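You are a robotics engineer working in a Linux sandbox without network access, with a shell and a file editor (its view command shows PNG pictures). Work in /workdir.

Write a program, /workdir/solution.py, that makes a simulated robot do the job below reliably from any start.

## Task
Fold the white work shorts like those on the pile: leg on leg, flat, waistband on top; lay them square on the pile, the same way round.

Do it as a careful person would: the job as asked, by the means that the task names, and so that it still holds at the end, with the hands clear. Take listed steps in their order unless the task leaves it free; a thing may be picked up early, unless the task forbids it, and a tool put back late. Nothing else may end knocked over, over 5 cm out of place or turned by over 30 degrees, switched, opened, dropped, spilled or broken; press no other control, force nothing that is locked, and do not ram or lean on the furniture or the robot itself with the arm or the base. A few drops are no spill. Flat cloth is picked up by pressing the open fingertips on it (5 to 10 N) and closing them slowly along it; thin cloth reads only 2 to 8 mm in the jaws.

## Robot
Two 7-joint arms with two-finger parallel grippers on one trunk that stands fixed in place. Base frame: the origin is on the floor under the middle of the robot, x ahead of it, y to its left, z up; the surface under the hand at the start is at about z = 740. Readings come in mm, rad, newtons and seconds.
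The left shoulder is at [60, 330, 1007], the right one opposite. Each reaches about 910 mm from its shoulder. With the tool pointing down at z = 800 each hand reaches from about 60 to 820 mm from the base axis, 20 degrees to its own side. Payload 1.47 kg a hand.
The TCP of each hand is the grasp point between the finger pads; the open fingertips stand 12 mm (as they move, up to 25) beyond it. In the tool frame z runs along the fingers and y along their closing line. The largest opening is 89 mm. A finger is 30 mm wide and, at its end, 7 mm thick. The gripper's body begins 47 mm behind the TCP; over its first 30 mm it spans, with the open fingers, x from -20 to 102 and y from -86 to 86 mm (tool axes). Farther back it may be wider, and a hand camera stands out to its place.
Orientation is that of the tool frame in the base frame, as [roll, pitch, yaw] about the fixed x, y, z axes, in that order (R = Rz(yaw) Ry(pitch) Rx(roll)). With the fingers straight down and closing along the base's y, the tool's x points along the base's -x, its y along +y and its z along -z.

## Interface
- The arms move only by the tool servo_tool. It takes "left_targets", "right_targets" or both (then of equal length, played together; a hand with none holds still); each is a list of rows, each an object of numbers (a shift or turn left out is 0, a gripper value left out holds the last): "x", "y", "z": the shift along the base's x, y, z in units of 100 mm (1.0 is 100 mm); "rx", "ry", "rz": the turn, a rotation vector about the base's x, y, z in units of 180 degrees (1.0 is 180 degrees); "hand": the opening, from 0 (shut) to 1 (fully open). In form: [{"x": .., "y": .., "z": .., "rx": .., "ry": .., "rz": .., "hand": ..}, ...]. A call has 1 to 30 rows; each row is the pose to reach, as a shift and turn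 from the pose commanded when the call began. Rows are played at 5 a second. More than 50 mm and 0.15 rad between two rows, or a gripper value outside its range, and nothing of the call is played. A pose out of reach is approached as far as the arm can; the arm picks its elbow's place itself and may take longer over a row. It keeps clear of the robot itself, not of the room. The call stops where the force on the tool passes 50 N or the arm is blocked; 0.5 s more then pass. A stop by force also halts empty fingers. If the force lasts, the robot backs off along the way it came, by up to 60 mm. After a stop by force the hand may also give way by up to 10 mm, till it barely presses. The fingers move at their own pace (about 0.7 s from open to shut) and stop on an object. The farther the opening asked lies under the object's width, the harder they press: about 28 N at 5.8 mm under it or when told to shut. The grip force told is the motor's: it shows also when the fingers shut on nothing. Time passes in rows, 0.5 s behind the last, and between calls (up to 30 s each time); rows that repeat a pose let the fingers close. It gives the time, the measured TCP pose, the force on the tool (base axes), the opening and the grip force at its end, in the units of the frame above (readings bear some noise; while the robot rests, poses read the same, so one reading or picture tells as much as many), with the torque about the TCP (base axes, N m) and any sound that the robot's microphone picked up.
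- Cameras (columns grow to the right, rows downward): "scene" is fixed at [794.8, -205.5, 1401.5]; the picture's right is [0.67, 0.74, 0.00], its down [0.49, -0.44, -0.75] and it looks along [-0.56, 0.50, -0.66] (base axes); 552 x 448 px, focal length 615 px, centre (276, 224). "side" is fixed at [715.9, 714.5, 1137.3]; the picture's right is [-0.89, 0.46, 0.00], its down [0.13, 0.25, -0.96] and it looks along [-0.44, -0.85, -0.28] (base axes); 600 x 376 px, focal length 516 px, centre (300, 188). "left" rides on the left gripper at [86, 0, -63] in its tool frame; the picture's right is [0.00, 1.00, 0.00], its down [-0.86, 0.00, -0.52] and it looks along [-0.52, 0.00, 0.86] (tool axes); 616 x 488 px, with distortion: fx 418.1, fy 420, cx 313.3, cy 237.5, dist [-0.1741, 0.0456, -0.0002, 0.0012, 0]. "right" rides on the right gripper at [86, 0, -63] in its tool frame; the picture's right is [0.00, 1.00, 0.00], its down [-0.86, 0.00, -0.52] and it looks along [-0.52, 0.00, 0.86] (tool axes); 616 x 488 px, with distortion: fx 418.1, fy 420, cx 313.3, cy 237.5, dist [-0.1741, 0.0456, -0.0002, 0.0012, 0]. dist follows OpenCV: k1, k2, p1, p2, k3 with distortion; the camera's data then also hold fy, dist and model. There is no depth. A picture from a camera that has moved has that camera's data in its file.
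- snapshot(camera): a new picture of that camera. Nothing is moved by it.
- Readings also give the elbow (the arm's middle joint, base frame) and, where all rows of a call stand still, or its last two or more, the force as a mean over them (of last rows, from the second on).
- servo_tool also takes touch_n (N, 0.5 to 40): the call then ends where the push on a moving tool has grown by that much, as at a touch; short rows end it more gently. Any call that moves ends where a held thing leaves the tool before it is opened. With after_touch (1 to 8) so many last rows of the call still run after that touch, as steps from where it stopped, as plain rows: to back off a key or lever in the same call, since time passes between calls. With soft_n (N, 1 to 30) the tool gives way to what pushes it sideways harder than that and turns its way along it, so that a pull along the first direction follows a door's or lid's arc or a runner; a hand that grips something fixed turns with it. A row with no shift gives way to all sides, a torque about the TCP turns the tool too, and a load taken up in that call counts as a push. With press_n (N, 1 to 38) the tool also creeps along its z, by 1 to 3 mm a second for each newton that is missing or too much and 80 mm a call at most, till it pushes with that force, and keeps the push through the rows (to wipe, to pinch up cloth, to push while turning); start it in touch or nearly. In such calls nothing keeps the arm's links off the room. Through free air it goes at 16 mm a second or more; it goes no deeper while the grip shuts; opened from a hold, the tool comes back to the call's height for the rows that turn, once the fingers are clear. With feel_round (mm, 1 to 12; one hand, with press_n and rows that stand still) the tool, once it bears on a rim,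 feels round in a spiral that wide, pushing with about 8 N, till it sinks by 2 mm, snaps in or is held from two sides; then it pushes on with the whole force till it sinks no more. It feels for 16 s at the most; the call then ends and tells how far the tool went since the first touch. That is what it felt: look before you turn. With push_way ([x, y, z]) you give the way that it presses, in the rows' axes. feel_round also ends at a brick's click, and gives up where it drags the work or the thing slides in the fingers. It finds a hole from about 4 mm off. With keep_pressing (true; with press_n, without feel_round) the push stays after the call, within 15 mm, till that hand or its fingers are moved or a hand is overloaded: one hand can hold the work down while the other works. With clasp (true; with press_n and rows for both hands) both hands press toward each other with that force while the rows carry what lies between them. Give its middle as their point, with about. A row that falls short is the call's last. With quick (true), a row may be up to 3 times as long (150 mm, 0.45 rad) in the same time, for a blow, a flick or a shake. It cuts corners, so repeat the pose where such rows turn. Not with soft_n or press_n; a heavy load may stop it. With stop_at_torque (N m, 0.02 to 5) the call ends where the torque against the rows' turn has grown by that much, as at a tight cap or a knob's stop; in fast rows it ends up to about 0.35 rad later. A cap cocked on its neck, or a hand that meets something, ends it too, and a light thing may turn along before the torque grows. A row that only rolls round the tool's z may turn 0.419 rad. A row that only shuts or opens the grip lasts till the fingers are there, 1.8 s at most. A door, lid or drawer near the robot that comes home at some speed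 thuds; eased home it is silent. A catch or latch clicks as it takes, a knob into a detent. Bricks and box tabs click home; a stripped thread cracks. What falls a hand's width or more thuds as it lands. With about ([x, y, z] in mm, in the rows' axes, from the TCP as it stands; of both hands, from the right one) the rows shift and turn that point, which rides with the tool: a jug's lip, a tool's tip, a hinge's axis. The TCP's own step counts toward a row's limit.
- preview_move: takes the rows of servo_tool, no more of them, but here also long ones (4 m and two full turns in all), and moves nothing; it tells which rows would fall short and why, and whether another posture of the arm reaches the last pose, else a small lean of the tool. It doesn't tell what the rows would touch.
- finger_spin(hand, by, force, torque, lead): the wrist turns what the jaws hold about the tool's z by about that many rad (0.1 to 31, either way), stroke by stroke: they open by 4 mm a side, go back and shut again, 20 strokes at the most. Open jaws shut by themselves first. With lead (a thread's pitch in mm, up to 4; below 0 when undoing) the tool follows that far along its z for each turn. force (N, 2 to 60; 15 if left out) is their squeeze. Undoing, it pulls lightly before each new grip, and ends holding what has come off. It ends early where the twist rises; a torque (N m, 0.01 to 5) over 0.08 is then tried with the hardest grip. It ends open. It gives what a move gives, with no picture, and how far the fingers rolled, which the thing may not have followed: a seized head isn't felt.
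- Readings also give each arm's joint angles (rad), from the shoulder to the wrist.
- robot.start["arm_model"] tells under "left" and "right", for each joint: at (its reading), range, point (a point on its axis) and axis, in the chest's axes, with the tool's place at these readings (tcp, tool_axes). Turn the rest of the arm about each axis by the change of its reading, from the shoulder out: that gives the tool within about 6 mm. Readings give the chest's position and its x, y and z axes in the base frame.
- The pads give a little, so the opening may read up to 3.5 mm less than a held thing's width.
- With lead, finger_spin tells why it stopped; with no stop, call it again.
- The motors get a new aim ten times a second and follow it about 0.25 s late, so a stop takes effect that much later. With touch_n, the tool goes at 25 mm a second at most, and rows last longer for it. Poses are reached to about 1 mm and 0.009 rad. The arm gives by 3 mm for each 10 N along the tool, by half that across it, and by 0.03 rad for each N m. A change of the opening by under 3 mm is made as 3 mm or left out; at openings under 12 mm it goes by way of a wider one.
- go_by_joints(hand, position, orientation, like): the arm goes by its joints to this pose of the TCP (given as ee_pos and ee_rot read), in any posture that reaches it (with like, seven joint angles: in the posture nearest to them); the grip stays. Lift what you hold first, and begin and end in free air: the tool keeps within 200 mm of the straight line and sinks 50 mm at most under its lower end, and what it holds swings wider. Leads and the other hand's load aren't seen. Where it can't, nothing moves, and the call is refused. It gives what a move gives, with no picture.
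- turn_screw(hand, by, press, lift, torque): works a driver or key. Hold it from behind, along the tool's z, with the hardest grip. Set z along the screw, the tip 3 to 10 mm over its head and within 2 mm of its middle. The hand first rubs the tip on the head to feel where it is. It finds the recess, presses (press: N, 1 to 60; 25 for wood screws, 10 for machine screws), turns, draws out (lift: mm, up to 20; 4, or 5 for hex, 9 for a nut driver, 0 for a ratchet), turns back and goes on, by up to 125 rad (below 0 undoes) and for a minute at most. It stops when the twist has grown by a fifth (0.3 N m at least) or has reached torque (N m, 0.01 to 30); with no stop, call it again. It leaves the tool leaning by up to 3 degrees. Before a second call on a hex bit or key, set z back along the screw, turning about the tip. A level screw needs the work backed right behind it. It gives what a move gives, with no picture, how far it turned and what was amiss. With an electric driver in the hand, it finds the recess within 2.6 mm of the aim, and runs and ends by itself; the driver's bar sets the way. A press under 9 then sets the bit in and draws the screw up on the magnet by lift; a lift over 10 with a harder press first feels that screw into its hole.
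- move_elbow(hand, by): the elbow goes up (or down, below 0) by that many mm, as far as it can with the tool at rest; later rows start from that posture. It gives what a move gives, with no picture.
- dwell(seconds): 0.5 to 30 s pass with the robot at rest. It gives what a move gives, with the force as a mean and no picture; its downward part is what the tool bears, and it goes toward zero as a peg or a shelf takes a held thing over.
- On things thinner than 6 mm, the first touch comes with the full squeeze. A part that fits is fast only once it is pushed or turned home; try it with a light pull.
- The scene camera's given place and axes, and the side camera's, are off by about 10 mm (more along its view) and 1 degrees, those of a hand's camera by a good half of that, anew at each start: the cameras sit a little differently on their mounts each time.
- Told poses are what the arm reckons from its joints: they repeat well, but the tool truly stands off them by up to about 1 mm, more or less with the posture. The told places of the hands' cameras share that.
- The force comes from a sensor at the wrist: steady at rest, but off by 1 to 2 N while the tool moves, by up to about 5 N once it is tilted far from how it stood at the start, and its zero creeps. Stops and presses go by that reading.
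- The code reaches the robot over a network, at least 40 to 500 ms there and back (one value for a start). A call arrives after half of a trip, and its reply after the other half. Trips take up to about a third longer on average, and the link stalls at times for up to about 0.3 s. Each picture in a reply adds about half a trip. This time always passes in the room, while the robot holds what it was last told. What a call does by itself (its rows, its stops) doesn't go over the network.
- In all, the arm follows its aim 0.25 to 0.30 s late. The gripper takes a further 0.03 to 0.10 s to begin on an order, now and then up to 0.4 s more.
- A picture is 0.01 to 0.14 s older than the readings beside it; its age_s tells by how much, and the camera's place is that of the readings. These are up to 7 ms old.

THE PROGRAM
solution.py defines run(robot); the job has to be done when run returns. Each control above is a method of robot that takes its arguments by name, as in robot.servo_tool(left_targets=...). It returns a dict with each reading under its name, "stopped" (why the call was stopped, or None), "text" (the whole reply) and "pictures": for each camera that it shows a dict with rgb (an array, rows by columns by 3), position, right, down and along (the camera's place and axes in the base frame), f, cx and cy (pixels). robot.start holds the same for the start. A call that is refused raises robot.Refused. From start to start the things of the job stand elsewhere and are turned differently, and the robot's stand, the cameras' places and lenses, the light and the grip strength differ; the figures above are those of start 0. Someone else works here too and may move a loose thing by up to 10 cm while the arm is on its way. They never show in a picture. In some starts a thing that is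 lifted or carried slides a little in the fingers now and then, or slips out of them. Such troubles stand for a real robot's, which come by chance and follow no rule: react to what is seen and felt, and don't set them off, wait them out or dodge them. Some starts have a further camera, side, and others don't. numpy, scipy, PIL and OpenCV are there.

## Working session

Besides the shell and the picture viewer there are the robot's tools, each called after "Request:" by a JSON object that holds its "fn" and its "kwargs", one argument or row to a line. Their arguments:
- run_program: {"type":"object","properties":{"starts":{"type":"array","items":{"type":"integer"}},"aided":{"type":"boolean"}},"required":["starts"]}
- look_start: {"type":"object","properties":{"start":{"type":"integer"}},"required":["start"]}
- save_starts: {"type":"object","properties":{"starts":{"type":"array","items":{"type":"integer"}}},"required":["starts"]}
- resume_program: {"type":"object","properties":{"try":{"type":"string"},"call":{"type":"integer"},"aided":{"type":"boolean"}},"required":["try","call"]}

Start 0 reads:
time: 0.0
left_ee_pos: [493.8, 360.5, 1014.6]
left_ee_rot: [3.141, 0.0, 3.14]
left_wrist_force: [0.0, 0.0, 0.0]
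left_wrist_torque: [0.0, 0.0, 0.0]
left_width: 88.9
left_gripper_force: 0.1
left_joint angles: [1.251, 1.171, -2.032, 1.962, 1.012, 1.805, 2.269]
left_elbow: [186.0, 97.1, 1142.0]
right_ee_pos: [450.6, -105.0, 1025.2]
right_ee_rot: [3.141, 0.0, -3.141]
right_wrist_force: [0.0, 0.0, 0.0]
right_wrist_torque: [0.0, 0.0, 0.0]
right_width: 88.9
right_gripper_force: 0.0
right_joint angles: [0.527, -0.093, -0.003, 1.976, 0.0, 1.258, -2.618]
right_elbow: [81.7, -318.0, 1303.9]
chest position: [0.1, -0.1, 1007.0]
chest axes: [[1.0, 0.0, 0.0], [0.0, 1.0, 0.0], [0.0, 0.0, 1.0]]
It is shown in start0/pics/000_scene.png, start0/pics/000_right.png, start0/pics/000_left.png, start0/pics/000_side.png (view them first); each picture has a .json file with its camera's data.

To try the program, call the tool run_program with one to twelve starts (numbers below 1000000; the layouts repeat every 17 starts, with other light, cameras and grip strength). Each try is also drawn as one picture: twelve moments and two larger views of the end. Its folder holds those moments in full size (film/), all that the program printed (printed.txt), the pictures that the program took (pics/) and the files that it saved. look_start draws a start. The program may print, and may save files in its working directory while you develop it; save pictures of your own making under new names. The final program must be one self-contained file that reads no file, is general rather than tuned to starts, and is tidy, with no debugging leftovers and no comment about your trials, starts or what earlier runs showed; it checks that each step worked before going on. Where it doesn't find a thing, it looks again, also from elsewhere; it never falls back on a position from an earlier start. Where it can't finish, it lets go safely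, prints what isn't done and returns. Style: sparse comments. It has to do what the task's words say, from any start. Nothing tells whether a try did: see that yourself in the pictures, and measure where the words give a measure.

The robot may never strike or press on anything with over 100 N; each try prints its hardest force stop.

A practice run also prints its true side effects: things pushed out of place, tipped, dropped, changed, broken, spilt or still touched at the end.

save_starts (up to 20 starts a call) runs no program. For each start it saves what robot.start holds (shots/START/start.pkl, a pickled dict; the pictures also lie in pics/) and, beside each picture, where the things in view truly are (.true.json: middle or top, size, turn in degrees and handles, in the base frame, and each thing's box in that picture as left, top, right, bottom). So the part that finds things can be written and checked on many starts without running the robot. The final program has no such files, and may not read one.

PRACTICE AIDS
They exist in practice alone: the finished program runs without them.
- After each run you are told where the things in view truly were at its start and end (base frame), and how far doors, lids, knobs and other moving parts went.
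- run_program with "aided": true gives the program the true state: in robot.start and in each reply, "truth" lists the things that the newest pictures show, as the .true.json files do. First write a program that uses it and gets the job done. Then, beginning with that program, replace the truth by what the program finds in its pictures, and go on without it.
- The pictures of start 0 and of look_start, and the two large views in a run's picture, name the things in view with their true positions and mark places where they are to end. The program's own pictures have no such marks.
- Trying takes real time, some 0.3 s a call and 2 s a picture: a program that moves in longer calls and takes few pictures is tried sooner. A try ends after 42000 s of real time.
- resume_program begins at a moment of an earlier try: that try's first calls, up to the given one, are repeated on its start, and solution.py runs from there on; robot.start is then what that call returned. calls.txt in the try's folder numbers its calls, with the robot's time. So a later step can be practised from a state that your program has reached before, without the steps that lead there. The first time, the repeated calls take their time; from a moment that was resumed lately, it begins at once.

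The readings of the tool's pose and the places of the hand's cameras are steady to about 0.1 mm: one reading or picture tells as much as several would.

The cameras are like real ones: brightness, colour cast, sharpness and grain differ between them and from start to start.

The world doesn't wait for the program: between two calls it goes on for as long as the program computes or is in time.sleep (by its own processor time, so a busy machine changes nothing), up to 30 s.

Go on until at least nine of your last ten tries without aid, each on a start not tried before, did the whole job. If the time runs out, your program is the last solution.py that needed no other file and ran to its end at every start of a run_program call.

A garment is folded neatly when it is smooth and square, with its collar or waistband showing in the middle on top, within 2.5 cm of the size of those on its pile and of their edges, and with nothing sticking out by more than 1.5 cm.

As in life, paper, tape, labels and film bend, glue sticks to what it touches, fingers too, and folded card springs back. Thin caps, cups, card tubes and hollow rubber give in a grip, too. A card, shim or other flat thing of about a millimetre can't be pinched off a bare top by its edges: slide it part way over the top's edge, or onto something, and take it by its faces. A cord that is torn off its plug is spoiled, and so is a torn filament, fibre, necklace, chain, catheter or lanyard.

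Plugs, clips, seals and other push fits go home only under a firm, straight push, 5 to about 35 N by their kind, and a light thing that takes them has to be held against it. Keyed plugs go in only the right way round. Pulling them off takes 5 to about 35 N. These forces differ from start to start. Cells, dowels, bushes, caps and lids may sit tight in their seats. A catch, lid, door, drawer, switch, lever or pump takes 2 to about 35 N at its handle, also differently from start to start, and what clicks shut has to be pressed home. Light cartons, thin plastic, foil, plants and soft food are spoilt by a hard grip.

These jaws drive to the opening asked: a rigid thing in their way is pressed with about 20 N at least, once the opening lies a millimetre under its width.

```bash
cd /workdir; ls -laR . | head -60; cat start0/pics/*.json; nproc; free -g; python3 -c "import numpy, scipy, cv2, PIL; print(numpy.__version__, scipy.__version__, cv2.__version__)"
```

```text
.:
total 16
drwxr-xr-x  4 agent agent 4096 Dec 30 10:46 .
drwxr-xr-x 22 root  root  4096 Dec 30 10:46 ..
drwxr-xr-x  2 agent agent 4096 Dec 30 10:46 pics
drwxr-xr-x  3 agent agent 4096 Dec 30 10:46 start0

./pics:
total 8
drwxr-xr-x 2 agent agent 4096 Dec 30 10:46 .
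drwxr-xr-x 4 agent agent 4096 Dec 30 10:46 ..

./start0:
total 12
drwxr-xr-x 3 agent agent 4096 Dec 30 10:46 .
drwxr-xr-x 4 agent agent 4096 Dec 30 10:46 ..
drwxr-xr-x 2 agent agent 4096 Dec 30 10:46 pics

./start0/pics:
total 1464
drwxr-xr-x 2 agent agent   4096 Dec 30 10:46 .
drwxr-xr-x 3 agent agent   4096 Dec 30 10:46 ..
-rw-r--r-- 1 agent agent    271 Jan  1  1970 000_left.json
-rw-r--r-- 1 agent agent 363906 Jan  1  1970 000_left.png
-rw-r--r-- 1 agent agent    273 Jan  1  1970 000_right.json
-rw-r--r-- 1 agent agent 407856 Jan  1  1970 000_right.png
-rw-r--r-- 1 agent agent    192 Jan  1  1970 000_scene.json
-rw-r--r-- 1 agent agent 341091 Jan  1  1970 000_scene.png
-rw-r--r-- 1 agent agent    195 Jan  1  1970 000_side.json
-rw-r--r-- 1 agent agent 354129 Jan  1  1970 000_side.png
{"position": [407.8, 360.2, 1077.3], "right": [0.0014, 1.0, 0.0014], "down": [0.8564, -0.002, 0.5163], "along": [0.5163, 0.0003, -0.8564], "f": 418.1, "cx": 313.3, "cy": 237.5, "fy": 420.0, "dist": [-0.1741, 0.0456, -0.0002, 0.0012, 0], "model": "radial", "age_s": 0.035}{"position": [365.1, -105.2, 1088.6], "right": [0.0005, 1.0, 0.0006], "down": [0.8563, -0.0007, 0.5165], "along": [0.5165, 0.0002, -0.8563], "f": 418.1, "cx": 313.3, "cy": 237.5, "fy": 420.0, "dist": [-0.1741, 0.0456, -0.0002, 0.0012, 0], "model": "radial", "age_s": 0.041}{"position": [794.8, -205.5, 1401.5], "right": [0.6674, 0.7447, 0.0], "down": [0.49, -0.4391, -0.753], "along": [-0.5608, 0.5026, -0.658], "f": 615.4, "cx": 276.0, "cy": 224.0, "age_s": 0.033}{"position": [715.9, 714.5, 1137.3], "right": [-0.8883, 0.4592, 0.0], "down": [0.1271, 0.2458, -0.961], "along": [-0.4412, -0.8537, -0.2767], "f": 516.5, "cx": 300.0, "cy": 188.0, "age_s": 0.043}2
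               total        used        free      shared  buff/cache   available
Mem:               3           0           3           0           0           3
Swap:              0           0           0
2.3.5 1.16.1 4.12.0
```

View /workdir/start0/pics/000_scene.png

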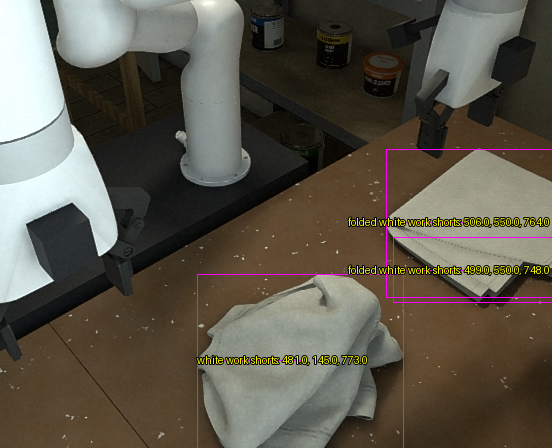

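View /workdir/start0/pics/000_right.png

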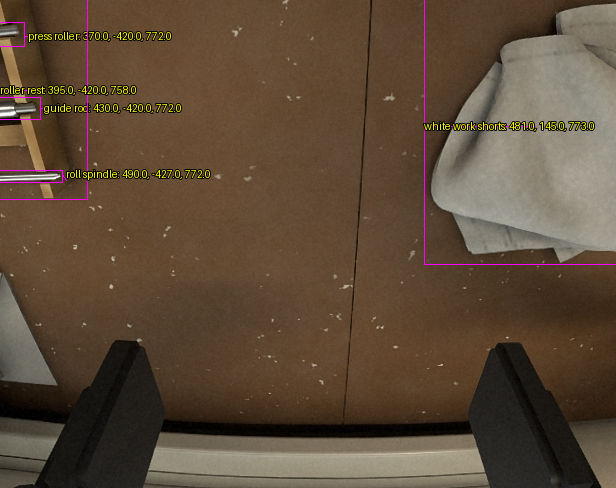

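View /workdir/start0/pics/000_left.png

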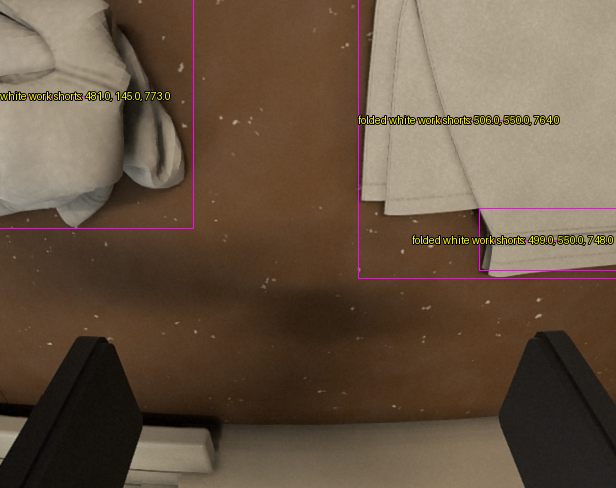

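View /workdir/start0/pics/000_side.png

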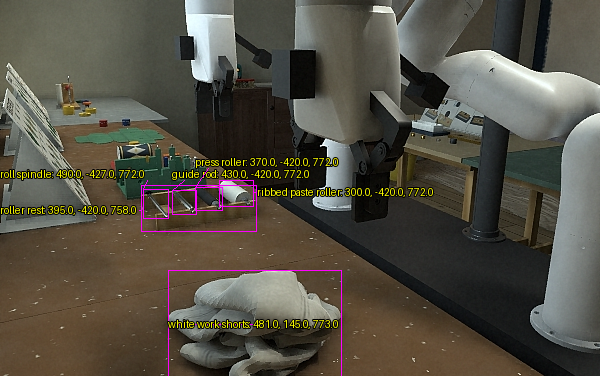

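Request:
{"fn": "save_starts", "kwargs": {
  "starts": [0,1,2,3,4,5,6,7,8,9,10,11,12,13,14,15,16]
}}

```text
shots/0: start.pkl, pics/000_scene.true.json, pics/000_right.true.json, pics/000_left.true.json, pics/000_side.true.json
shots/1: start.pkl, pics/000_scene.true.json, pics/000_right.true.json, pics/000_left.true.json, pics/000_side.true.json
shots/2: start.pkl, pics/000_scene.true.json, pics/000_right.true.json, pics/000_left.true.json, pics/000_side.true.json
shots/3: start.pkl, pics/000_scene.true.json, pics/000_right.true.json, pics/000_left.true.json, pics/000_side.true.json
shots/4: start.pkl, pics/000_scene.true.json, pics/000_right.true.json, pics/000_left.true.json, pics/000_side.true.json
shots/5: start.pkl, pics/000_scene.true.json, pics/000_right.true.json, pics/000_left.true.json, pics/000_side.true.json
shots/6: start.pkl, pics/000_scene.true.json, pics/000_right.true.json, pics/000_left.true.json, pics/000_side.true.json
shots/7: start.pkl, pics/000_scene.true.json, pics/000_right.true.json, pics/000_left.true.json, pics/000_side.true.json
shots/8: start.pkl, pics/000_scene.true.json, pics/000_right.true.json, pics/000_left.true.json, pics/000_side.true.json
shots/9: start.pkl, pics/000_scene.true.json, pics/000_right.true.json, pics/000_left.true.json, pics/000_side.true.json
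shots/10: start.pkl, pics/000_scene.true.json, pics/000_right.true.json, pics/000_left.true.json, pics/000_side.true.json
shots/11: start.pkl, pics/000_scene.true.json, pics/000_right.true.json, pics/000_left.true.json, pics/000_side.true.json
shots/12: start.pkl, pics/000_scene.true.json, pics/000_right.true.json, pics/000_left.true.json, pics/000_side.true.json
shots/13: start.pkl, pics/000_scene.true.json, pics/000_right.true.json, pics/000_left.true.json, pics/000_side.true.json
shots/14: start.pkl, pics/000_scene.true.json, pics/000_right.true.json, pics/000_left.true.json, pics/000_side.true.json
shots/15: start.pkl, pics/000_scene.true.json, pics/000_right.true.json, pics/000_left.true.json, pics/000_side.true.json
shots/16: start.pkl, pics/000_scene.true.json, pics/000_right.true.json, pics/000_left.true.json, pics/000_side.true.json
```

```bash
cd /workdir; ls shots/0 shots/0/pics; cat shots/0/pics/000_scene.true.json; echo; cat shots/0/pics/000_side.true.json; python3 -c "
import pickle
d=pickle.load(open('shots/0/start.pkl','rb'))
for k,v in d.items():
    if k=='pictures': print(k,{a:list(b) for a,b in v.items()})
    else: print(k,v)
"
```

```text
shots/0:
pics
start.pkl

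shots/0/pics:
000_left.json
000_left.png
000_left.true.json
000_right.json
000_right.png
000_right.true.json
000_scene.json
000_scene.png
000_scene.true.json
000_side.json
000_side.png
000_side.true.json
{"time_s": 0.0, "things": [{"name": "white work shorts", "centre": [481.0, 145.0, 773.0], "corners": [[351.0, 152.0, 743.0], [446.0, 14.0, 748.0], [582.0, 53.0, 750.0], [552.0, 254.0, 742.0]], "top_z": 860.0, "own_corners": [[438.0, 168.0, 741.0], [410.0, 54.0, 741.0], [511.0, 9.0, 745.0], [578.0, 145.0, 743.0]], "lies_open": 0.19, "neck": [480.0, 65.0, 741.0], "box": [197, 274, 403, 448]}, {"name": "folded white work shorts", "centre": [506.0, 550.0, 764.0], "size": [317.0, 278.0, 16.0], "yaw": -86.0, "tilt": 0, "foot_top_z": [756.0, 772.0], "box": [386, 149, 552, 297]}, {"name": "folded white work shorts", "centre": [499.0, 550.0, 748.0], "size": [317.0, 278.0, 16.0], "yaw": -88.0, "tilt": 0, "foot_top_z": [737.0, 758.0], "box": [393, 237, 552, 302]}, {"name": "guide rod", "centre": [430.0, -420.0, 772.0], "size": [178.0, 14.0, 14.0], "yaw": -90.0, "tilt": 0, "foot_top_z": [765.0, 779.0]}, {"name": "press roller", "centre": [370.0, -420.0, 772.0], "size": [182.0, 24.0, 24.0], "yaw": -90.0, "tilt": 0, "foot_top_z": [760.0, 784.0]}, {"name": "roller rest", "centre": [395.0, -420.0, 758.0], "size": [166.0, 230.0, 36.0], "yaw": -90.0, "tilt": 0, "foot_top_z": [740.0, 776.0]}, {"name": "ribbed paste roller", "centre": [300.0, -420.0, 772.0], "size": [182.0, 44.0, 44.0], "yaw": -90.0, "tilt": 0, "foot_top_z": [750.0, 794.0]}, {"name": "roll spindle", "centre": [490.0, -427.0, 772.0], "size": [202.0, 22.0, 22.0], "yaw": -90.0, "tilt": 0, "foot_top_z": [761.0, 783.0]}]}
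{"time_s": 0.0, "things": [{"name": "white work shorts", "centre": [481.0, 145.0, 773.0], "corners": [[351.0, 152.0, 743.0], [446.0, 14.0, 748.0], [582.0, 53.0, 750.0], [552.0, 254.0, 742.0]], "top_z": 860.0, "own_corners": [[438.0, 168.0, 741.0], [410.0, 54.0, 741.0], [511.0, 9.0, 745.0], [578.0, 145.0, 743.0]], "lies_open": 0.19, "neck": [480.0, 65.0, 741.0], "box": [168, 270, 341, 376]}, {"name": "folded white work shorts", "centre": [506.0, 550.0, 764.0], "size": [317.0, 278.0, 16.0], "yaw": -86.0, "tilt": 0, "foot_top_z": [756.0, 772.0]}, {"name": "folded white work shorts", "centre": [499.0, 550.0, 748.0], "size": [317.0, 278.0, 16.0], "yaw": -88.0, "tilt": 0, "foot_top_z": [737.0, 758.0]}, {"name": "guide rod", "centre": [430.0, -420.0, 772.0], "size": [178.0, 14.0, 14.0], "yaw": -90.0, "tilt": 0, "foot_top_z": [765.0, 779.0], "box": [172, 190, 196, 214]}, {"name": "press roller", "centre": [370.0, -420.0, 772.0], "size": [182.0, 24.0, 24.0], "yaw": -90.0, "tilt": 0, "foot_top_z": [760.0, 784.0], "box": [195, 187, 222, 210]}, {"name": "roller rest", "centre": [395.0, -420.0, 758.0], "size": [166.0, 230.0, 36.0], "yaw": -90.0, "tilt": 0, "foot_top_z": [740.0, 776.0], "box": [141, 185, 256, 231]}, {"name": "ribbed paste roller", "centre": [300.0, -420.0, 772.0], "size": [182.0, 44.0, 44.0], "yaw": -90.0, "tilt": 0, "foot_top_z": [750.0, 794.0], "box": [219, 180, 253, 206]}, {"name": "roll spindle", "centre": [490.0, -427.0, 772.0], "size": [202.0, 22.0, 22.0], "yaw": -90.0, "tilt": 0, "foot_top_z": [761.0, 783.0], "box": [143, 189, 168, 218]}]}stopped None
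text time: 0.0
left_ee_pos: [493.8, 360.5, 1014.6]
left_ee_rot: [3.141, 0.0, 3.14]
left_wrist_force: [0.0, 0.0, 0.0]
left_wrist_torque: [0.0, 0.0, 0.0]
left_width: 88.9
left_gripper_force: 0.1
left_joint angles: [1.251, 1.171, -2.032, 1.962, 1.012, 1.805, 2.269]
left_elbow: [186.0, 97.1, 1142.0]
right_ee_pos: [450.6, -105.0, 1025.2]
right_ee_rot: [3.141, 0.0, -3.141]
right_wrist_force: [0.0, 0.0, 0.0]
right_wrist_torque: [0.0, 0.0, 0.0]
right_width: 88.9
right_gripper_force: 0.0
right_joint angles: [0.527, -0.093, -0.003, 1.976, 0.0, 1.258, -2.618]
right_elbow: [81.7, -318.0, 1303.9]
chest position: [0.1, -0.1, 1007.0]
chest axes: [[1.0, 0.0, 0.0], [0.0, 1.0, 0.0], [0.0, 0.0, 1.0]]
time 0.0
left_ee_pos [493.8, 360.5, 1014.6]
left_ee_rot [3.141, 0.0, 3.14]
left_wrist_force [0.0, 0.0, 0.0]
left_wrist_torque [0.0, 0.0, 0.0]
left_width 88.9
left_gripper_force 0.1
left_joint angles [1.251, 1.171, -2.032, 1.962, 1.012, 1.805, 2.269]
left_elbow [186.0, 97.1, 1142.0]
right_ee_pos [450.6, -105.0, 1025.2]
right_ee_rot [3.141, 0.0, -3.141]
right_wrist_force [0.0, 0.0, 0.0]
right_wrist_torque [0.0, 0.0, 0.0]
right_width 88.9
right_gripper_force 0.0
right_joint angles [0.527, -0.093, -0.003, 1.976, 0.0, 1.258, -2.618]
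right_elbow [81.7, -318.0, 1303.9]
chest position [0.1, -0.1, 1007.0]
chest axes [[1.0, 0.0, 0.0], [0.0, 1.0, 0.0], [0.0, 0.0, 1.0]]
pictures {'scene': ['position', 'right', 'down', 'along', 'f', 'cx', 'cy', 'age_s', 'rgb'], 'right': ['position', 'right', 'down', 'along', 'f', 'cx', 'cy', 'fy', 'dist', 'model', 'age_s', 'rgb'], 'left': ['position', 'right', 'down', 'along', 'f', 'cx', 'cy', 'fy', 'dist', 'model', 'age_s', 'rgb'], 'side': ['position', 'right', 'down', 'along', 'f', 'cx', 'cy', 'age_s', 'rgb']}
arm_model {'left': {'at': [1.25192, 1.17181, -2.03191, 1.9614, 1.01212, 1.80432, 2.26893], 'range': [[-3.05433, 3.05433], [-2.02458, 2.05949], [-3.05433, 3.05433], [-0.05236, 3.15905], [-3.05433, 3.05433], [-1.65806, 3.10669], [-3.05433, 3.05433]], 'point': [[60.0, 330.0, 0.0], [60.0, 330.0, 0.0], [144.6, 73.6, 113.8], [186.4, 97.0, 135.4], [445.1, 302.4, 254.5], [445.1, 302.4, 254.5], [494.0, 360.6, 157.5]], 'axis': [[0.0, 0.0, -1.0], [0.9496, 0.3135, 0.0], [-0.2889, 0.875, -0.3885], [-0.5316, 0.1909, 0.8252], [-0.6263, -0.7445, -0.2312], [-0.7653, 0.6437, 0.0004], [0.0005, -0.0001, 1.0]], 'slides': [False, False, False, False, False, False, False], 'tcp': [493.9, 360.6, 7.7], 'tool_axes': [[-1.0, 0.0012, 0.0005], [0.0012, 1.0, 0.0001], [-0.0005, 0.0001, -1.0]]}, 'right': {'at': [0.52674, -0.0925, -0.00419, 1.97606, -0.00052, 1.25873, -2.61887], 'range': [[-3.05433, 3.05433], [-2.02458, 2.05949], [-3.05433, 3.05433], [-0.05236, 3.15905], [-3.05433, 3.05433], [-1.65806, 3.10669], [-3.05433, 3.05433]], 'point': [[60.0, -330.0, 0.0], [60.0, -330.0, 0.0], [36.6, -343.6, 291.7], [81.9, -317.5, 296.6], [385.0, -143.0, 265.0], [385.0, -143.0, 265.0], [450.8, -105.1, 168.0]], 'axis': [[0.0, 0.0, 1.0], [-0.5027, 0.8645, 0.0], [-0.0799, -0.0465, 0.9957], [-0.499, 0.8666, 0.0004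], [0.8245, 0.4749, -0.3076], [-0.4991, 0.8665, -0.0001], [-0.0004, -0.0003, -1.0]], 'slides': [False, False, False, False, False, False, False], 'tcp': [450.7, -105.1, 18.2], 'tool_axes': [[-1.0, 0.0002, 0.0004], [0.0002, 1.0, -0.0003], [-0.0004, -0.0003, -1.0]]}}
```

```bash
cd /workdir; cat > show.py <<'E'
import pickle, json, numpy as np, cv2, glob
for s in range(17):
    d=pickle.load(open(f'shots/{s}/start.pkl','rb'))
    print('START',s,d['left_ee_pos'],d['right_ee_pos'],d['chest position'],d['chest axes'][0],list(d['pictures']), d['pictures']['scene']['position'],d['pictures']['scene']['along'], d['pictures']['side']['position'] if 'side' in d['pictures'] else None)
    seen={}
    for f in glob.glob(f'shots/{s}/pics/*.true.json'):
        for t in json.load(open(f))['things']:
            seen[(t['name'],tuple(t['centre']))]=t
    for t in seen.values():
        t.pop('box',None)
        if 'shorts' in t['name']: print('   ',t)
        else: print('      ',t['name'],t['centre'],t.get('size'))
E
python3 show.py
```

```text
START 0 [493.8, 360.5, 1014.6] [450.6, -105.0, 1025.2] [0.1, -0.1, 1007.0] [1.0, 0.0, 0.0] ['scene', 'right', 'left', 'side'] [ 794.8 -205.5 1401.5] [-0.5608  0.5026 -0.658 ] [ 715.9  714.5 1137.3]
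    {'name': 'white work shorts', 'centre': [481.0, 145.0, 773.0], 'corners': [[351.0, 152.0, 743.0], [446.0, 14.0, 748.0], [582.0, 53.0, 750.0], [552.0, 254.0, 742.0]], 'top_z': 860.0, 'own_corners': [[438.0, 168.0, 741.0], [410.0, 54.0, 741.0], [511.0, 9.0, 745.0], [578.0, 145.0, 743.0]], 'lies_open': 0.19, 'neck': [480.0, 65.0, 741.0]}
    {'name': 'folded white work shorts', 'centre': [506.0, 550.0, 764.0], 'size': [317.0, 278.0, 16.0], 'yaw': -86.0, 'tilt': 0, 'foot_top_z': [756.0, 772.0]}
    {'name': 'folded white work shorts', 'centre': [499.0, 550.0, 748.0], 'size': [317.0, 278.0, 16.0], 'yaw': -88.0, 'tilt': 0, 'foot_top_z': [737.0, 758.0]}
       guide rod [430.0, -420.0, 772.0] [178.0, 14.0, 14.0]
       press roller [370.0, -420.0, 772.0] [182.0, 24.0, 24.0]
       roller rest [395.0, -420.0, 758.0] [166.0, 230.0, 36.0]
       ribbed paste roller [300.0, -420.0, 772.0] [182.0, 44.0, 44.0]
       roll spindle [490.0, -427.0, 772.0] [202.0, 22.0, 22.0]
START 1 [400.4, 232.5, 1054.5] [447.3, -118.2, 1007.9] [0.2, 0.0, 1007.0] [1.0, 0.0, 0.0] ['scene', 'right', 'left', 'side'] [ 752.   293.1 1432.3] [-0.5583 -0.3641 -0.7454] [ 268.5 -580.8 1112. ]
    {'name': 'white work shorts', 'centre': [505.0, 107.0, 773.0], 'corners': [[384.0, 59.0, 743.0], [527.0, -27.0, 748.0], [635.0, 65.0, 750.0], [525.0, 235.0, 742.0]], 'top_z': 860.0, 'own_corners': [[456.0, 110.0, 741.0], [478.0, -6.0, 741.0], [588.0, -5.0, 745.0], [593.0, 146.0, 743.0]], 'lies_open': 0.19, 'neck': [537.0, 34.0, 741.0]}
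       guide rod [430.0, -470.0, 772.0] [178.0, 14.0, 14.0]
       press roller [370.0, -470.0, 772.0] [182.0, 24.0, 24.0]
       roller rest [395.0, -470.0, 758.0] [166.0, 230.0, 36.0]
    {'name': 'folded white work shorts', 'centre': [517.0, 533.0, 764.0], 'size': [317.0, 278.0, 16.0], 'yaw': -74.0, 'tilt': 0, 'foot_top_z': [756.0, 772.0]}
       ribbed paste roller [300.0, -470.0, 772.0] [182.0, 44.0, 44.0]
START 2 [434.3, 310.8, 1017.0] [453.6, -91.7, 1028.6] [0.0, -0.2, 1006.9] [1.0, 0.0004, 0.0] ['scene', 'right', 'left', 'side'] [ 859.8   79.9 1432.7] [-0.6745  0.038  -0.7373] [  -9.3  608.5 1108.2]
    {'name': 'white work shorts', 'centre': [531.0, 196.0, 773.0], 'corners': [[411.0, 145.0, 743.0], [556.0, 63.0, 748.0], [662.0, 157.0, 750.0], [547.0, 325.0, 742.0]], 'top_z': 859.0, 'own_corners': [[482.0, 198.0, 741.0], [507.0, 83.0, 741.0], [617.0, 87.0, 745.0], [618.0, 238.0, 743.0]], 'lies_open': 0.19, 'neck': [564.0, 124.0, 741.0]}
    {'name': 'folded white work shorts', 'centre': [509.0, 604.0, 764.0], 'size': [317.0, 278.0, 16.0], 'yaw': -110.0, 'tilt': 0, 'foot_top_z': [756.0, 772.0]}
       guide rod [480.0, -420.0, 772.0] [178.0, 14.0, 14.0]
       press roller [420.0, -420.0, 772.0] [182.0, 24.0, 24.0]
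    {'name': 'folded white work shorts', 'centre': [514.0, 618.0, 748.0], 'size': [317.0, 278.0, 16.0], 'yaw': -113.0, 'tilt': 0, 'foot_top_z': [737.0, 758.0]}
       roller rest [445.0, -420.0, 758.0] [166.0, 230.0, 36.0]
       ribbed paste roller [350.0, -420.0, 772.0] [182.0, 44.0, 44.0]
START 3 [385.5, 69.0, 1066.8] [397.0, -358.0, 1055.0] [0.1, -0.1, 1006.8] [1.0, 0.0004, 0.0] ['scene', 'right', 'left', 'side'] [ 681.8 -523.7 1441.7] [-0.4378  0.5399 -0.7189] [ 697.6  419.1 1197.4]
    {'name': 'white work shorts', 'centre': [542.0, -174.0, 773.0], 'corners': [[413.0, -179.0, 743.0], [520.0, -307.0, 748.0], [652.0, -256.0, 750.0], [603.0, -59.0, 742.0]], 'top_z': 859.0, 'own_corners': [[498.0, -155.0, 741.0], [480.0, -271.0, 741.0], [585.0, -306.0, 745.0], [639.0, -165.0, 743.0]], 'lies_open': 0.19, 'neck': [549.0, -253.0, 741.0]}
       press roller [420.0, -670.0, 772.0] [182.0, 24.0, 24.0]
       ribbed paste roller [350.0, -670.0, 772.0] [182.0, 44.0, 44.0]
       guide rod [480.0, -670.0, 772.0] [178.0, 14.0, 14.0]
    {'name': 'folded white work shorts', 'centre': [575.0, 303.0, 764.0], 'size': [317.0, 278.0, 16.0], 'yaw': -99.0, 'tilt': 0, 'foot_top_z': [756.0, 772.0]}
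       roller rest [445.0, -670.0, 758.0] [166.0, 230.0, 36.0]
START 4 [459.7, 273.2, 1033.4] [364.8, -141.0, 1102.3] [-0.1, 0.1, 1006.9] [1.0, 0.0004, 0.0] ['scene', 'right', 'left', 'side'] [ 802.7 -154.2 1430.3] [-0.6215  0.3121 -0.7186] [ 115.  -575.3 1059.9]
    {'name': 'white work shorts', 'centre': [495.0, 57.0, 773.0], 'corners': [[371.0, 21.0, 743.0], [505.0, -78.0, 748.0], [621.0, 3.0, 750.0], [528.0, 183.0, 742.0]], 'top_z': 860.0, 'own_corners': [[448.0, 65.0, 741.0], [458.0, -52.0, 741.0], [568.0, -62.0, 745.0], [587.0, 88.0, 743.0]], 'lies_open': 0.19, 'neck': [520.0, -19.0, 741.0]}
    {'name': 'folded white work shorts', 'centre': [447.0, 506.0, 764.0], 'size': [317.0, 278.0, 16.0], 'yaw': -74.0, 'tilt': 0, 'foot_top_z': [756.0, 772.0]}
    {'name': 'folded white work shorts', 'centre': [438.0, 514.0, 748.0], 'size': [317.0, 278.0, 16.0], 'yaw': -76.0, 'tilt': 0, 'foot_top_z': [737.0, 758.0]}
START 5 [423.3, 186.9, 1046.2] [416.6, -201.7, 1076.1] [0.2, 0.0, 1007.1] [1.0, 0.0004, 0.0] ['scene', 'right', 'left', 'side'] [ -10.8 -392.6 1319.1] [ 0.6804  0.554  -0.4797] [  61.1  508.6 1218.5]
    {'name': 'white work shorts', 'centre': [510.0, 4.0, 773.0], 'corners': [[381.0, -8.0, 743.0], [494.0, -131.0, 748.0], [623.0, -73.0, 750.0], [565.0, 121.0, 742.0]], 'top_z': 859.0, 'own_corners': [[464.0, 20.0, 741.0], [453.0, -97.0, 741.0], [559.0, -126.0, 745.0], [606.0, 17.0, 743.0]], 'lies_open': 0.19, 'neck': [520.0, -75.0, 741.0]}
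    {'name': 'folded white work shorts', 'centre': [464.0, 398.0, 764.0], 'size': [317.0, 278.0, 16.0], 'yaw': -92.0, 'tilt': 0, 'foot_top_z': [756.0, 772.0]}
    {'name': 'folded white work shorts', 'centre': [456.0, 399.0, 748.0], 'size': [317.0, 278.0, 16.0], 'yaw': -94.0, 'tilt': 0, 'foot_top_z': [737.0, 758.0]}
START 6 [415.6, 204.1, 1091.3] [365.2, -142.0, 1087.0] [-0.1, -0.3, 1006.9] [1.0, 0.0004, 0.0] ['scene', 'right', 'left', 'side'] [ 790.7 -258.7 1354.1] [-0.6508  0.4393 -0.6192] [ 701.1  560.9 1151.1]
    {'name': 'white work shorts', 'centre': [424.0, 67.0, 773.0], 'corners': [[297.0, 41.0, 743.0], [423.0, -69.0, 748.0], [545.0, 3.0, 750.0], [466.0, 190.0, 742.0]], 'top_z': 860.0, 'own_corners': [[377.0, 78.0, 741.0], [378.0, -39.0, 741.0], [487.0, -57.0, 745.0], [518.0, 91.0, 743.0]], 'lies_open': 0.19, 'neck': [443.0, -11.0, 741.0]}
    {'name': 'folded white work shorts', 'centre': [435.0, 399.0, 764.0], 'size': [317.0, 278.0, 16.0], 'yaw': -72.0, 'tilt': 0, 'foot_top_z': [756.0, 772.0]}
    {'name': 'folded white work shorts', 'centre': [424.0, 408.0, 748.0], 'size': [317.0, 278.0, 16.0], 'yaw': -74.0, 'tilt': 0, 'foot_top_z': [737.0, 758.0]}
START 7 [431.2, 319.3, 1022.2] [450.2, -109.4, 1050.8] [-0.1, -0.1, 1006.9] [1.0, 0.0, 0.0] ['scene', 'right', 'left', 'side'] [ 771.7   -3.7 1500.5] [-0.5529  0.1524 -0.8192] [  29.9  663.5 1083.4]
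    {'name': 'white work shorts', 'centre': [511.0, 100.0, 773.0], 'corners': [[382.0, 118.0, 743.0], [464.0, -27.0, 748.0], [603.0, -1.0, 750.0], [591.0, 201.0, 742.0]], 'top_z': 859.0, 'own_corners': [[470.0, 126.0, 741.0], [432.0, 15.0, 741.0], [528.0, -38.0, 745.0], [607.0, 91.0, 743.0]], 'lies_open': 0.19, 'neck': [502.0, 20.0, 741.0]}
    {'name': 'folded white work shorts', 'centre': [596.0, 423.0, 764.0], 'size': [317.0, 278.0, 16.0], 'yaw': -75.0, 'tilt': 0, 'foot_top_z': [756.0, 772.0]}
    {'name': 'folded white work shorts', 'centre': [588.0, 430.0, 748.0], 'size': [317.0, 278.0, 16.0], 'yaw': -77.0, 'tilt': 0, 'foot_top_z': [737.0, 758.0]}
START 8 [386.4, 510.6, 1069.3] [459.2, 53.2, 1011.6] [0.2, 0.0, 1006.8] [1.0, 0.0, 0.0] ['scene', 'right', 'left', 'side'] [ -70.9  585.  1405.4] [ 0.6965 -0.4597 -0.551 ] [ 637.5 -317.1 1164.3]
    {'name': 'white work shorts', 'centre': [477.0, 183.0, 773.0], 'corners': [[349.0, 205.0, 743.0], [426.0, 57.0, 748.0], [566.0, 79.0, 750.0], [561.0, 282.0, 742.0]], 'top_z': 860.0, 'own_corners': [[437.0, 211.0, 741.0], [396.0, 101.0, 741.0], [490.0, 44.0, 745.0], [573.0, 171.0, 743.0]], 'lies_open': 0.19, 'neck': [466.0, 104.0, 741.0]}
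    {'name': 'folded white work shorts', 'centre': [508.0, 662.0, 764.0], 'size': [317.0, 278.0, 16.0], 'yaw': -70.0, 'tilt': 0, 'foot_top_z': [756.0, 772.0]}
    {'name': 'folded white work shorts', 'centre': [496.0, 672.0, 748.0], 'size': [317.0, 278.0, 16.0], 'yaw': -73.0, 'tilt': 0, 'foot_top_z': [737.0, 758.0]}
       guide rod [430.0, -320.0, 772.0] [178.0, 14.0, 14.0]
START 9 [418.8, 198.8, 1083.2] [430.4, -169.5, 1060.1] [0.0, 0.0, 1007.1] [1.0, 0.0004, 0.0] ['scene', 'right', 'left', 'side'] [ 754.6 -103.7 1469.2] [-0.6077  0.198  -0.7691] [  61.8 -593.8 1045. ]
    {'name': 'white work shorts', 'centre': [404.0, 52.0, 773.0], 'corners': [[276.0, 75.0, 743.0], [353.0, -73.0, 748.0], [492.0, -52.0, 750.0], [488.0, 150.0, 742.0]], 'top_z': 859.0, 'own_corners': [[364.0, 80.0, 741.0], [322.0, -30.0, 741.0], [416.0, -87.0, 745.0], [500.0, 39.0, 743.0]], 'lies_open': 0.19, 'neck': [393.0, -27.0, 741.0]}
    {'name': 'folded white work shorts', 'centre': [468.0, 496.0, 764.0], 'size': [317.0, 278.0, 16.0], 'yaw': -69.0, 'tilt': 0, 'foot_top_z': [756.0, 772.0]}
START 10 [428.4, 317.5, 1028.0] [380.3, -93.8, 1065.2] [-0.1, 0.1, 1007.2] [1.0, 0.0004, 0.0] ['scene', 'right', 'left', 'side'] [ 775.  -189.3 1424.1] [-0.5647  0.4124 -0.7149] [ 346.9 -522.  1166.8]
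    {'name': 'white work shorts', 'centre': [539.0, 162.0, 773.0], 'corners': [[436.0, 83.0, 743.0], [597.0, 40.0, 748.0], [675.0, 158.0, 750.0], [522.0, 291.0, 742.0]], 'top_z': 860.0, 'own_corners': [[491.0, 152.0, 741.0], [544.0, 47.0, 741.0], [650.0, 79.0, 745.0], [612.0, 225.0, 743.0]], 'lies_open': 0.19, 'neck': [590.0, 101.0, 741.0]}
    {'name': 'folded white work shorts', 'centre': [517.0, 493.0, 764.0], 'size': [317.0, 278.0, 16.0], 'yaw': -111.0, 'tilt': 0, 'foot_top_z': [756.0, 772.0]}
    {'name': 'folded white work shorts', 'centre': [523.0, 508.0, 748.0], 'size': [317.0, 278.0, 16.0], 'yaw': -114.0, 'tilt': 0, 'foot_top_z': [737.0, 758.0]}
       ribbed paste roller [350.0, -420.0, 772.0] [182.0, 44.0, 44.0]
       press roller [420.0, -420.0, 772.0] [182.0, 24.0, 24.0]
       guide rod [480.0, -420.0, 772.0] [178.0, 14.0, 14.0]
START 11 [384.7, 71.7, 1096.0] [406.4, -409.4, 1068.0] [0.1, -0.1, 1007.1] [1.0, 0.0, 0.0] ['scene', 'right', 'left', 'side'] [ 812.6   84.1 1520.4] [-0.5523 -0.296  -0.7793] [ 824.6 -741.6 1182.5]
    {'name': 'white work shorts', 'centre': [568.0, -193.0, 773.0], 'corners': [[442.0, -225.0, 743.0], [574.0, -328.0, 748.0], [692.0, -250.0, 750.0], [603.0, -67.0, 742.0]], 'top_z': 860.0, 'own_corners': [[520.0, -183.0, 741.0], [528.0, -301.0, 741.0], [637.0, -313.0, 745.0], [660.0, -163.0, 743.0]], 'lies_open': 0.19, 'neck': [591.0, -269.0, 741.0]}
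       ribbed paste roller [400.0, -720.0, 772.0] [182.0, 44.0, 44.0]
       press roller [470.0, -720.0, 772.0] [182.0, 24.0, 24.0]
       guide rod [530.0, -720.0, 772.0] [178.0, 14.0, 14.0]
START 12 [395.2, 358.9, 1043.2] [384.8, -72.3, 1053.0] [0.0, 0.1, 1007.1] [1.0, 0.0004, 0.0] ['scene', 'right', 'left', 'side'] [ 771.5  121.1 1481.6] [-0.6062  0.0312 -0.7947] [ 723.5  667.9 1168. ]
    {'name': 'white work shorts', 'centre': [488.0, 178.0, 773.0], 'corners': [[359.0, 172.0, 743.0], [467.0, 45.0, 748.0], [598.0, 97.0, 750.0], [548.0, 294.0, 742.0]], 'top_z': 860.0, 'own_corners': [[443.0, 197.0, 741.0], [427.0, 81.0, 741.0], [532.0, 47.0, 745.0], [585.0, 188.0, 743.0]], 'lies_open': 0.19, 'neck': [495.0, 99.0, 741.0]}
    {'name': 'folded white work shorts', 'centre': [482.0, 509.0, 764.0], 'size': [317.0, 278.0, 16.0], 'yaw': -87.0, 'tilt': 0, 'foot_top_z': [756.0, 772.0]}
    {'name': 'folded white work shorts', 'centre': [474.0, 508.0, 748.0], 'size': [317.0, 278.0, 16.0], 'yaw': -90.0, 'tilt': 0, 'foot_top_z': [737.0, 758.0]}
       press roller [370.0, -420.0, 772.0] [182.0, 24.0, 24.0]
       guide rod [430.0, -420.0, 772.0] [178.0, 14.0, 14.0]
START 13 [419.0, 196.7, 1065.6] [414.6, -205.7, 1052.5] [0.0, -0.1, 1006.9] [1.0, 0.0004, 0.0] ['scene', 'right', 'left', 'side'] [ 727.9  418.  1423.7] [-0.4008 -0.6224 -0.6723] [ 936.7 -470.2 1162.3]
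    {'name': 'white work shorts', 'centre': [589.0, -6.0, 773.0], 'corners': [[468.0, -54.0, 743.0], [611.0, -140.0, 748.0], [719.0, -48.0, 750.0], [609.0, 122.0, 742.0]], 'top_z': 859.0, 'own_corners': [[540.0, -3.0, 741.0], [562.0, -118.0, 741.0], [672.0, -117.0, 745.0], [677.0, 34.0, 743.0]], 'lies_open': 0.19, 'neck': [621.0, -79.0, 741.0]}
    {'name': 'folded white work shorts', 'centre': [614.0, 336.0, 764.0], 'size': [317.0, 278.0, 16.0], 'yaw': -95.0, 'tilt': 0, 'foot_top_z': [756.0, 772.0]}
    {'name': 'folded white work shorts', 'centre': [606.0, 342.0, 748.0], 'size': [317.0, 278.0, 16.0], 'yaw': -98.0, 'tilt': 0, 'foot_top_z': [737.0, 758.0]}
START 14 [434.0, 161.4, 1066.5] [432.5, -165.6, 1061.3] [-0.0, -0.1, 1007.0] [1.0, 0.0004, 0.0] ['scene', 'right', 'left', 'side'] [ 781.  -418.  1261.7] [-0.575   0.6394 -0.5104] [ 242.1  617.3 1080.6]
    {'name': 'white work shorts', 'centre': [505.0, -5.0, 773.0], 'corners': [[377.0, 19.0, 743.0], [452.0, -130.0, 748.0], [592.0, -110.0, 750.0], [590.0, 93.0, 742.0]], 'top_z': 859.0, 'own_corners': [[466.0, 23.0, 741.0], [422.0, -86.0, 741.0], [516.0, -144.0, 745.0], [601.0, -19.0, 743.0]], 'lies_open': 0.19, 'neck': [493.0, -84.0, 741.0]}
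START 15 [399.7, 353.9, 1051.3] [389.9, 34.3, 1078.2] [-0.1, 0.2, 1007.0] [1.0, 0.0004, 0.0] ['scene', 'right', 'left', 'side'] [   3.3  447.2 1394.7] [ 0.6799 -0.4144 -0.605 ] [ 794.5 -322.5 1093.8]
    {'name': 'white work shorts', 'centre': [540.0, 254.0, 773.0], 'corners': [[434.0, 178.0, 743.0], [594.0, 129.0, 748.0], [676.0, 244.0, 750.0], [528.0, 383.0, 742.0]], 'top_z': 859.0, 'own_corners': [[492.0, 245.0, 741.0], [541.0, 138.0, 741.0], [648.0, 166.0, 745.0], [616.0, 314.0, 743.0]], 'lies_open': 0.19, 'neck': [588.0, 190.0, 741.0]}
    {'name': 'folded white work shorts', 'centre': [493.0, 601.0, 764.0], 'size': [317.0, 278.0, 16.0], 'yaw': -90.0, 'tilt': 0, 'foot_top_z': [756.0, 772.0]}
    {'name': 'folded white work shorts', 'centre': [484.0, 600.0, 748.0], 'size': [317.0, 278.0, 16.0], 'yaw': -93.0, 'tilt': 0, 'foot_top_z': [737.0, 758.0]}
START 16 [423.8, 480.5, 1058.9] [389.3, -44.2, 1095.7] [-0.0, -0.0, 1007.2] [1.0, 0.0004, 0.0] ['scene', 'right', 'left', 'side'] [ 837.8  648.6 1438. ] [-0.5826 -0.5183 -0.626 ] [ -52.9  686.2 1199.8]
    {'name': 'white work shorts', 'centre': [616.0, 178.0, 773.0], 'corners': [[486.0, 180.0, 743.0], [586.0, 46.0, 748.0], [720.0, 90.0, 750.0], [683.0, 290.0, 742.0]], 'top_z': 860.0, 'own_corners': [[572.0, 200.0, 741.0], [548.0, 85.0, 741.0], [651.0, 44.0, 745.0], [712.0, 182.0, 743.0]], 'lies_open': 0.19, 'neck': [617.0, 99.0, 741.0]}
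    {'name': 'folded white work shorts', 'centre': [535.0, 704.0, 764.0], 'size': [317.0, 278.0, 16.0], 'yaw': -73.0, 'tilt': 0, 'foot_top_z': [756.0, 772.0]}
    {'name': 'folded white work shorts', 'centre': [525.0, 712.0, 748.0], 'size': [317.0, 278.0, 16.0], 'yaw': -75.0, 'tilt': 0, 'foot_top_z': [737.0, 758.0]}
       ribbed paste roller [400.0, -320.0, 772.0] [182.0, 44.0, 44.0]
       press roller [470.0, -320.0, 772.0] [182.0, 24.0, 24.0]
       guide rod [530.0, -320.0, 772.0] [178.0, 14.0, 14.0]
```

```bash
cd /workdir; cat > mont.py <<'E'
import pickle, numpy as np, cv2
def grid(ims,nc,w,h):
    ims=[cv2.resize(i,(w,h),interpolation=cv2.INTER_AREA) for i in ims]
    while len(ims)%nc: ims.append(np.zeros_like(ims[0]))
    return np.vstack([np.hstack(ims[i:i+nc]) for i in range(0,len(ims),nc)])
if __name__=='__main__':
  for cam,w,h in [('scene',414,336),('side',450,282),('left',410,325),('right',410,325)]:
    ims=[]
    for s in range(17):
        d=pickle.load(open(f'shots/{s}/start.pkl','rb'))
        im=d['pictures'][cam]['rgb'][:,:,::-1].copy()
        cv2.putText(im,str(s),(10,30),0,1,(0,255,255),2)
        ims.append(im)
    cv2.imwrite(f'pics/m_{cam}.png',grid(ims[:16],4,w,h))
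E
python3 mont.py
```

```text
(no output)
```

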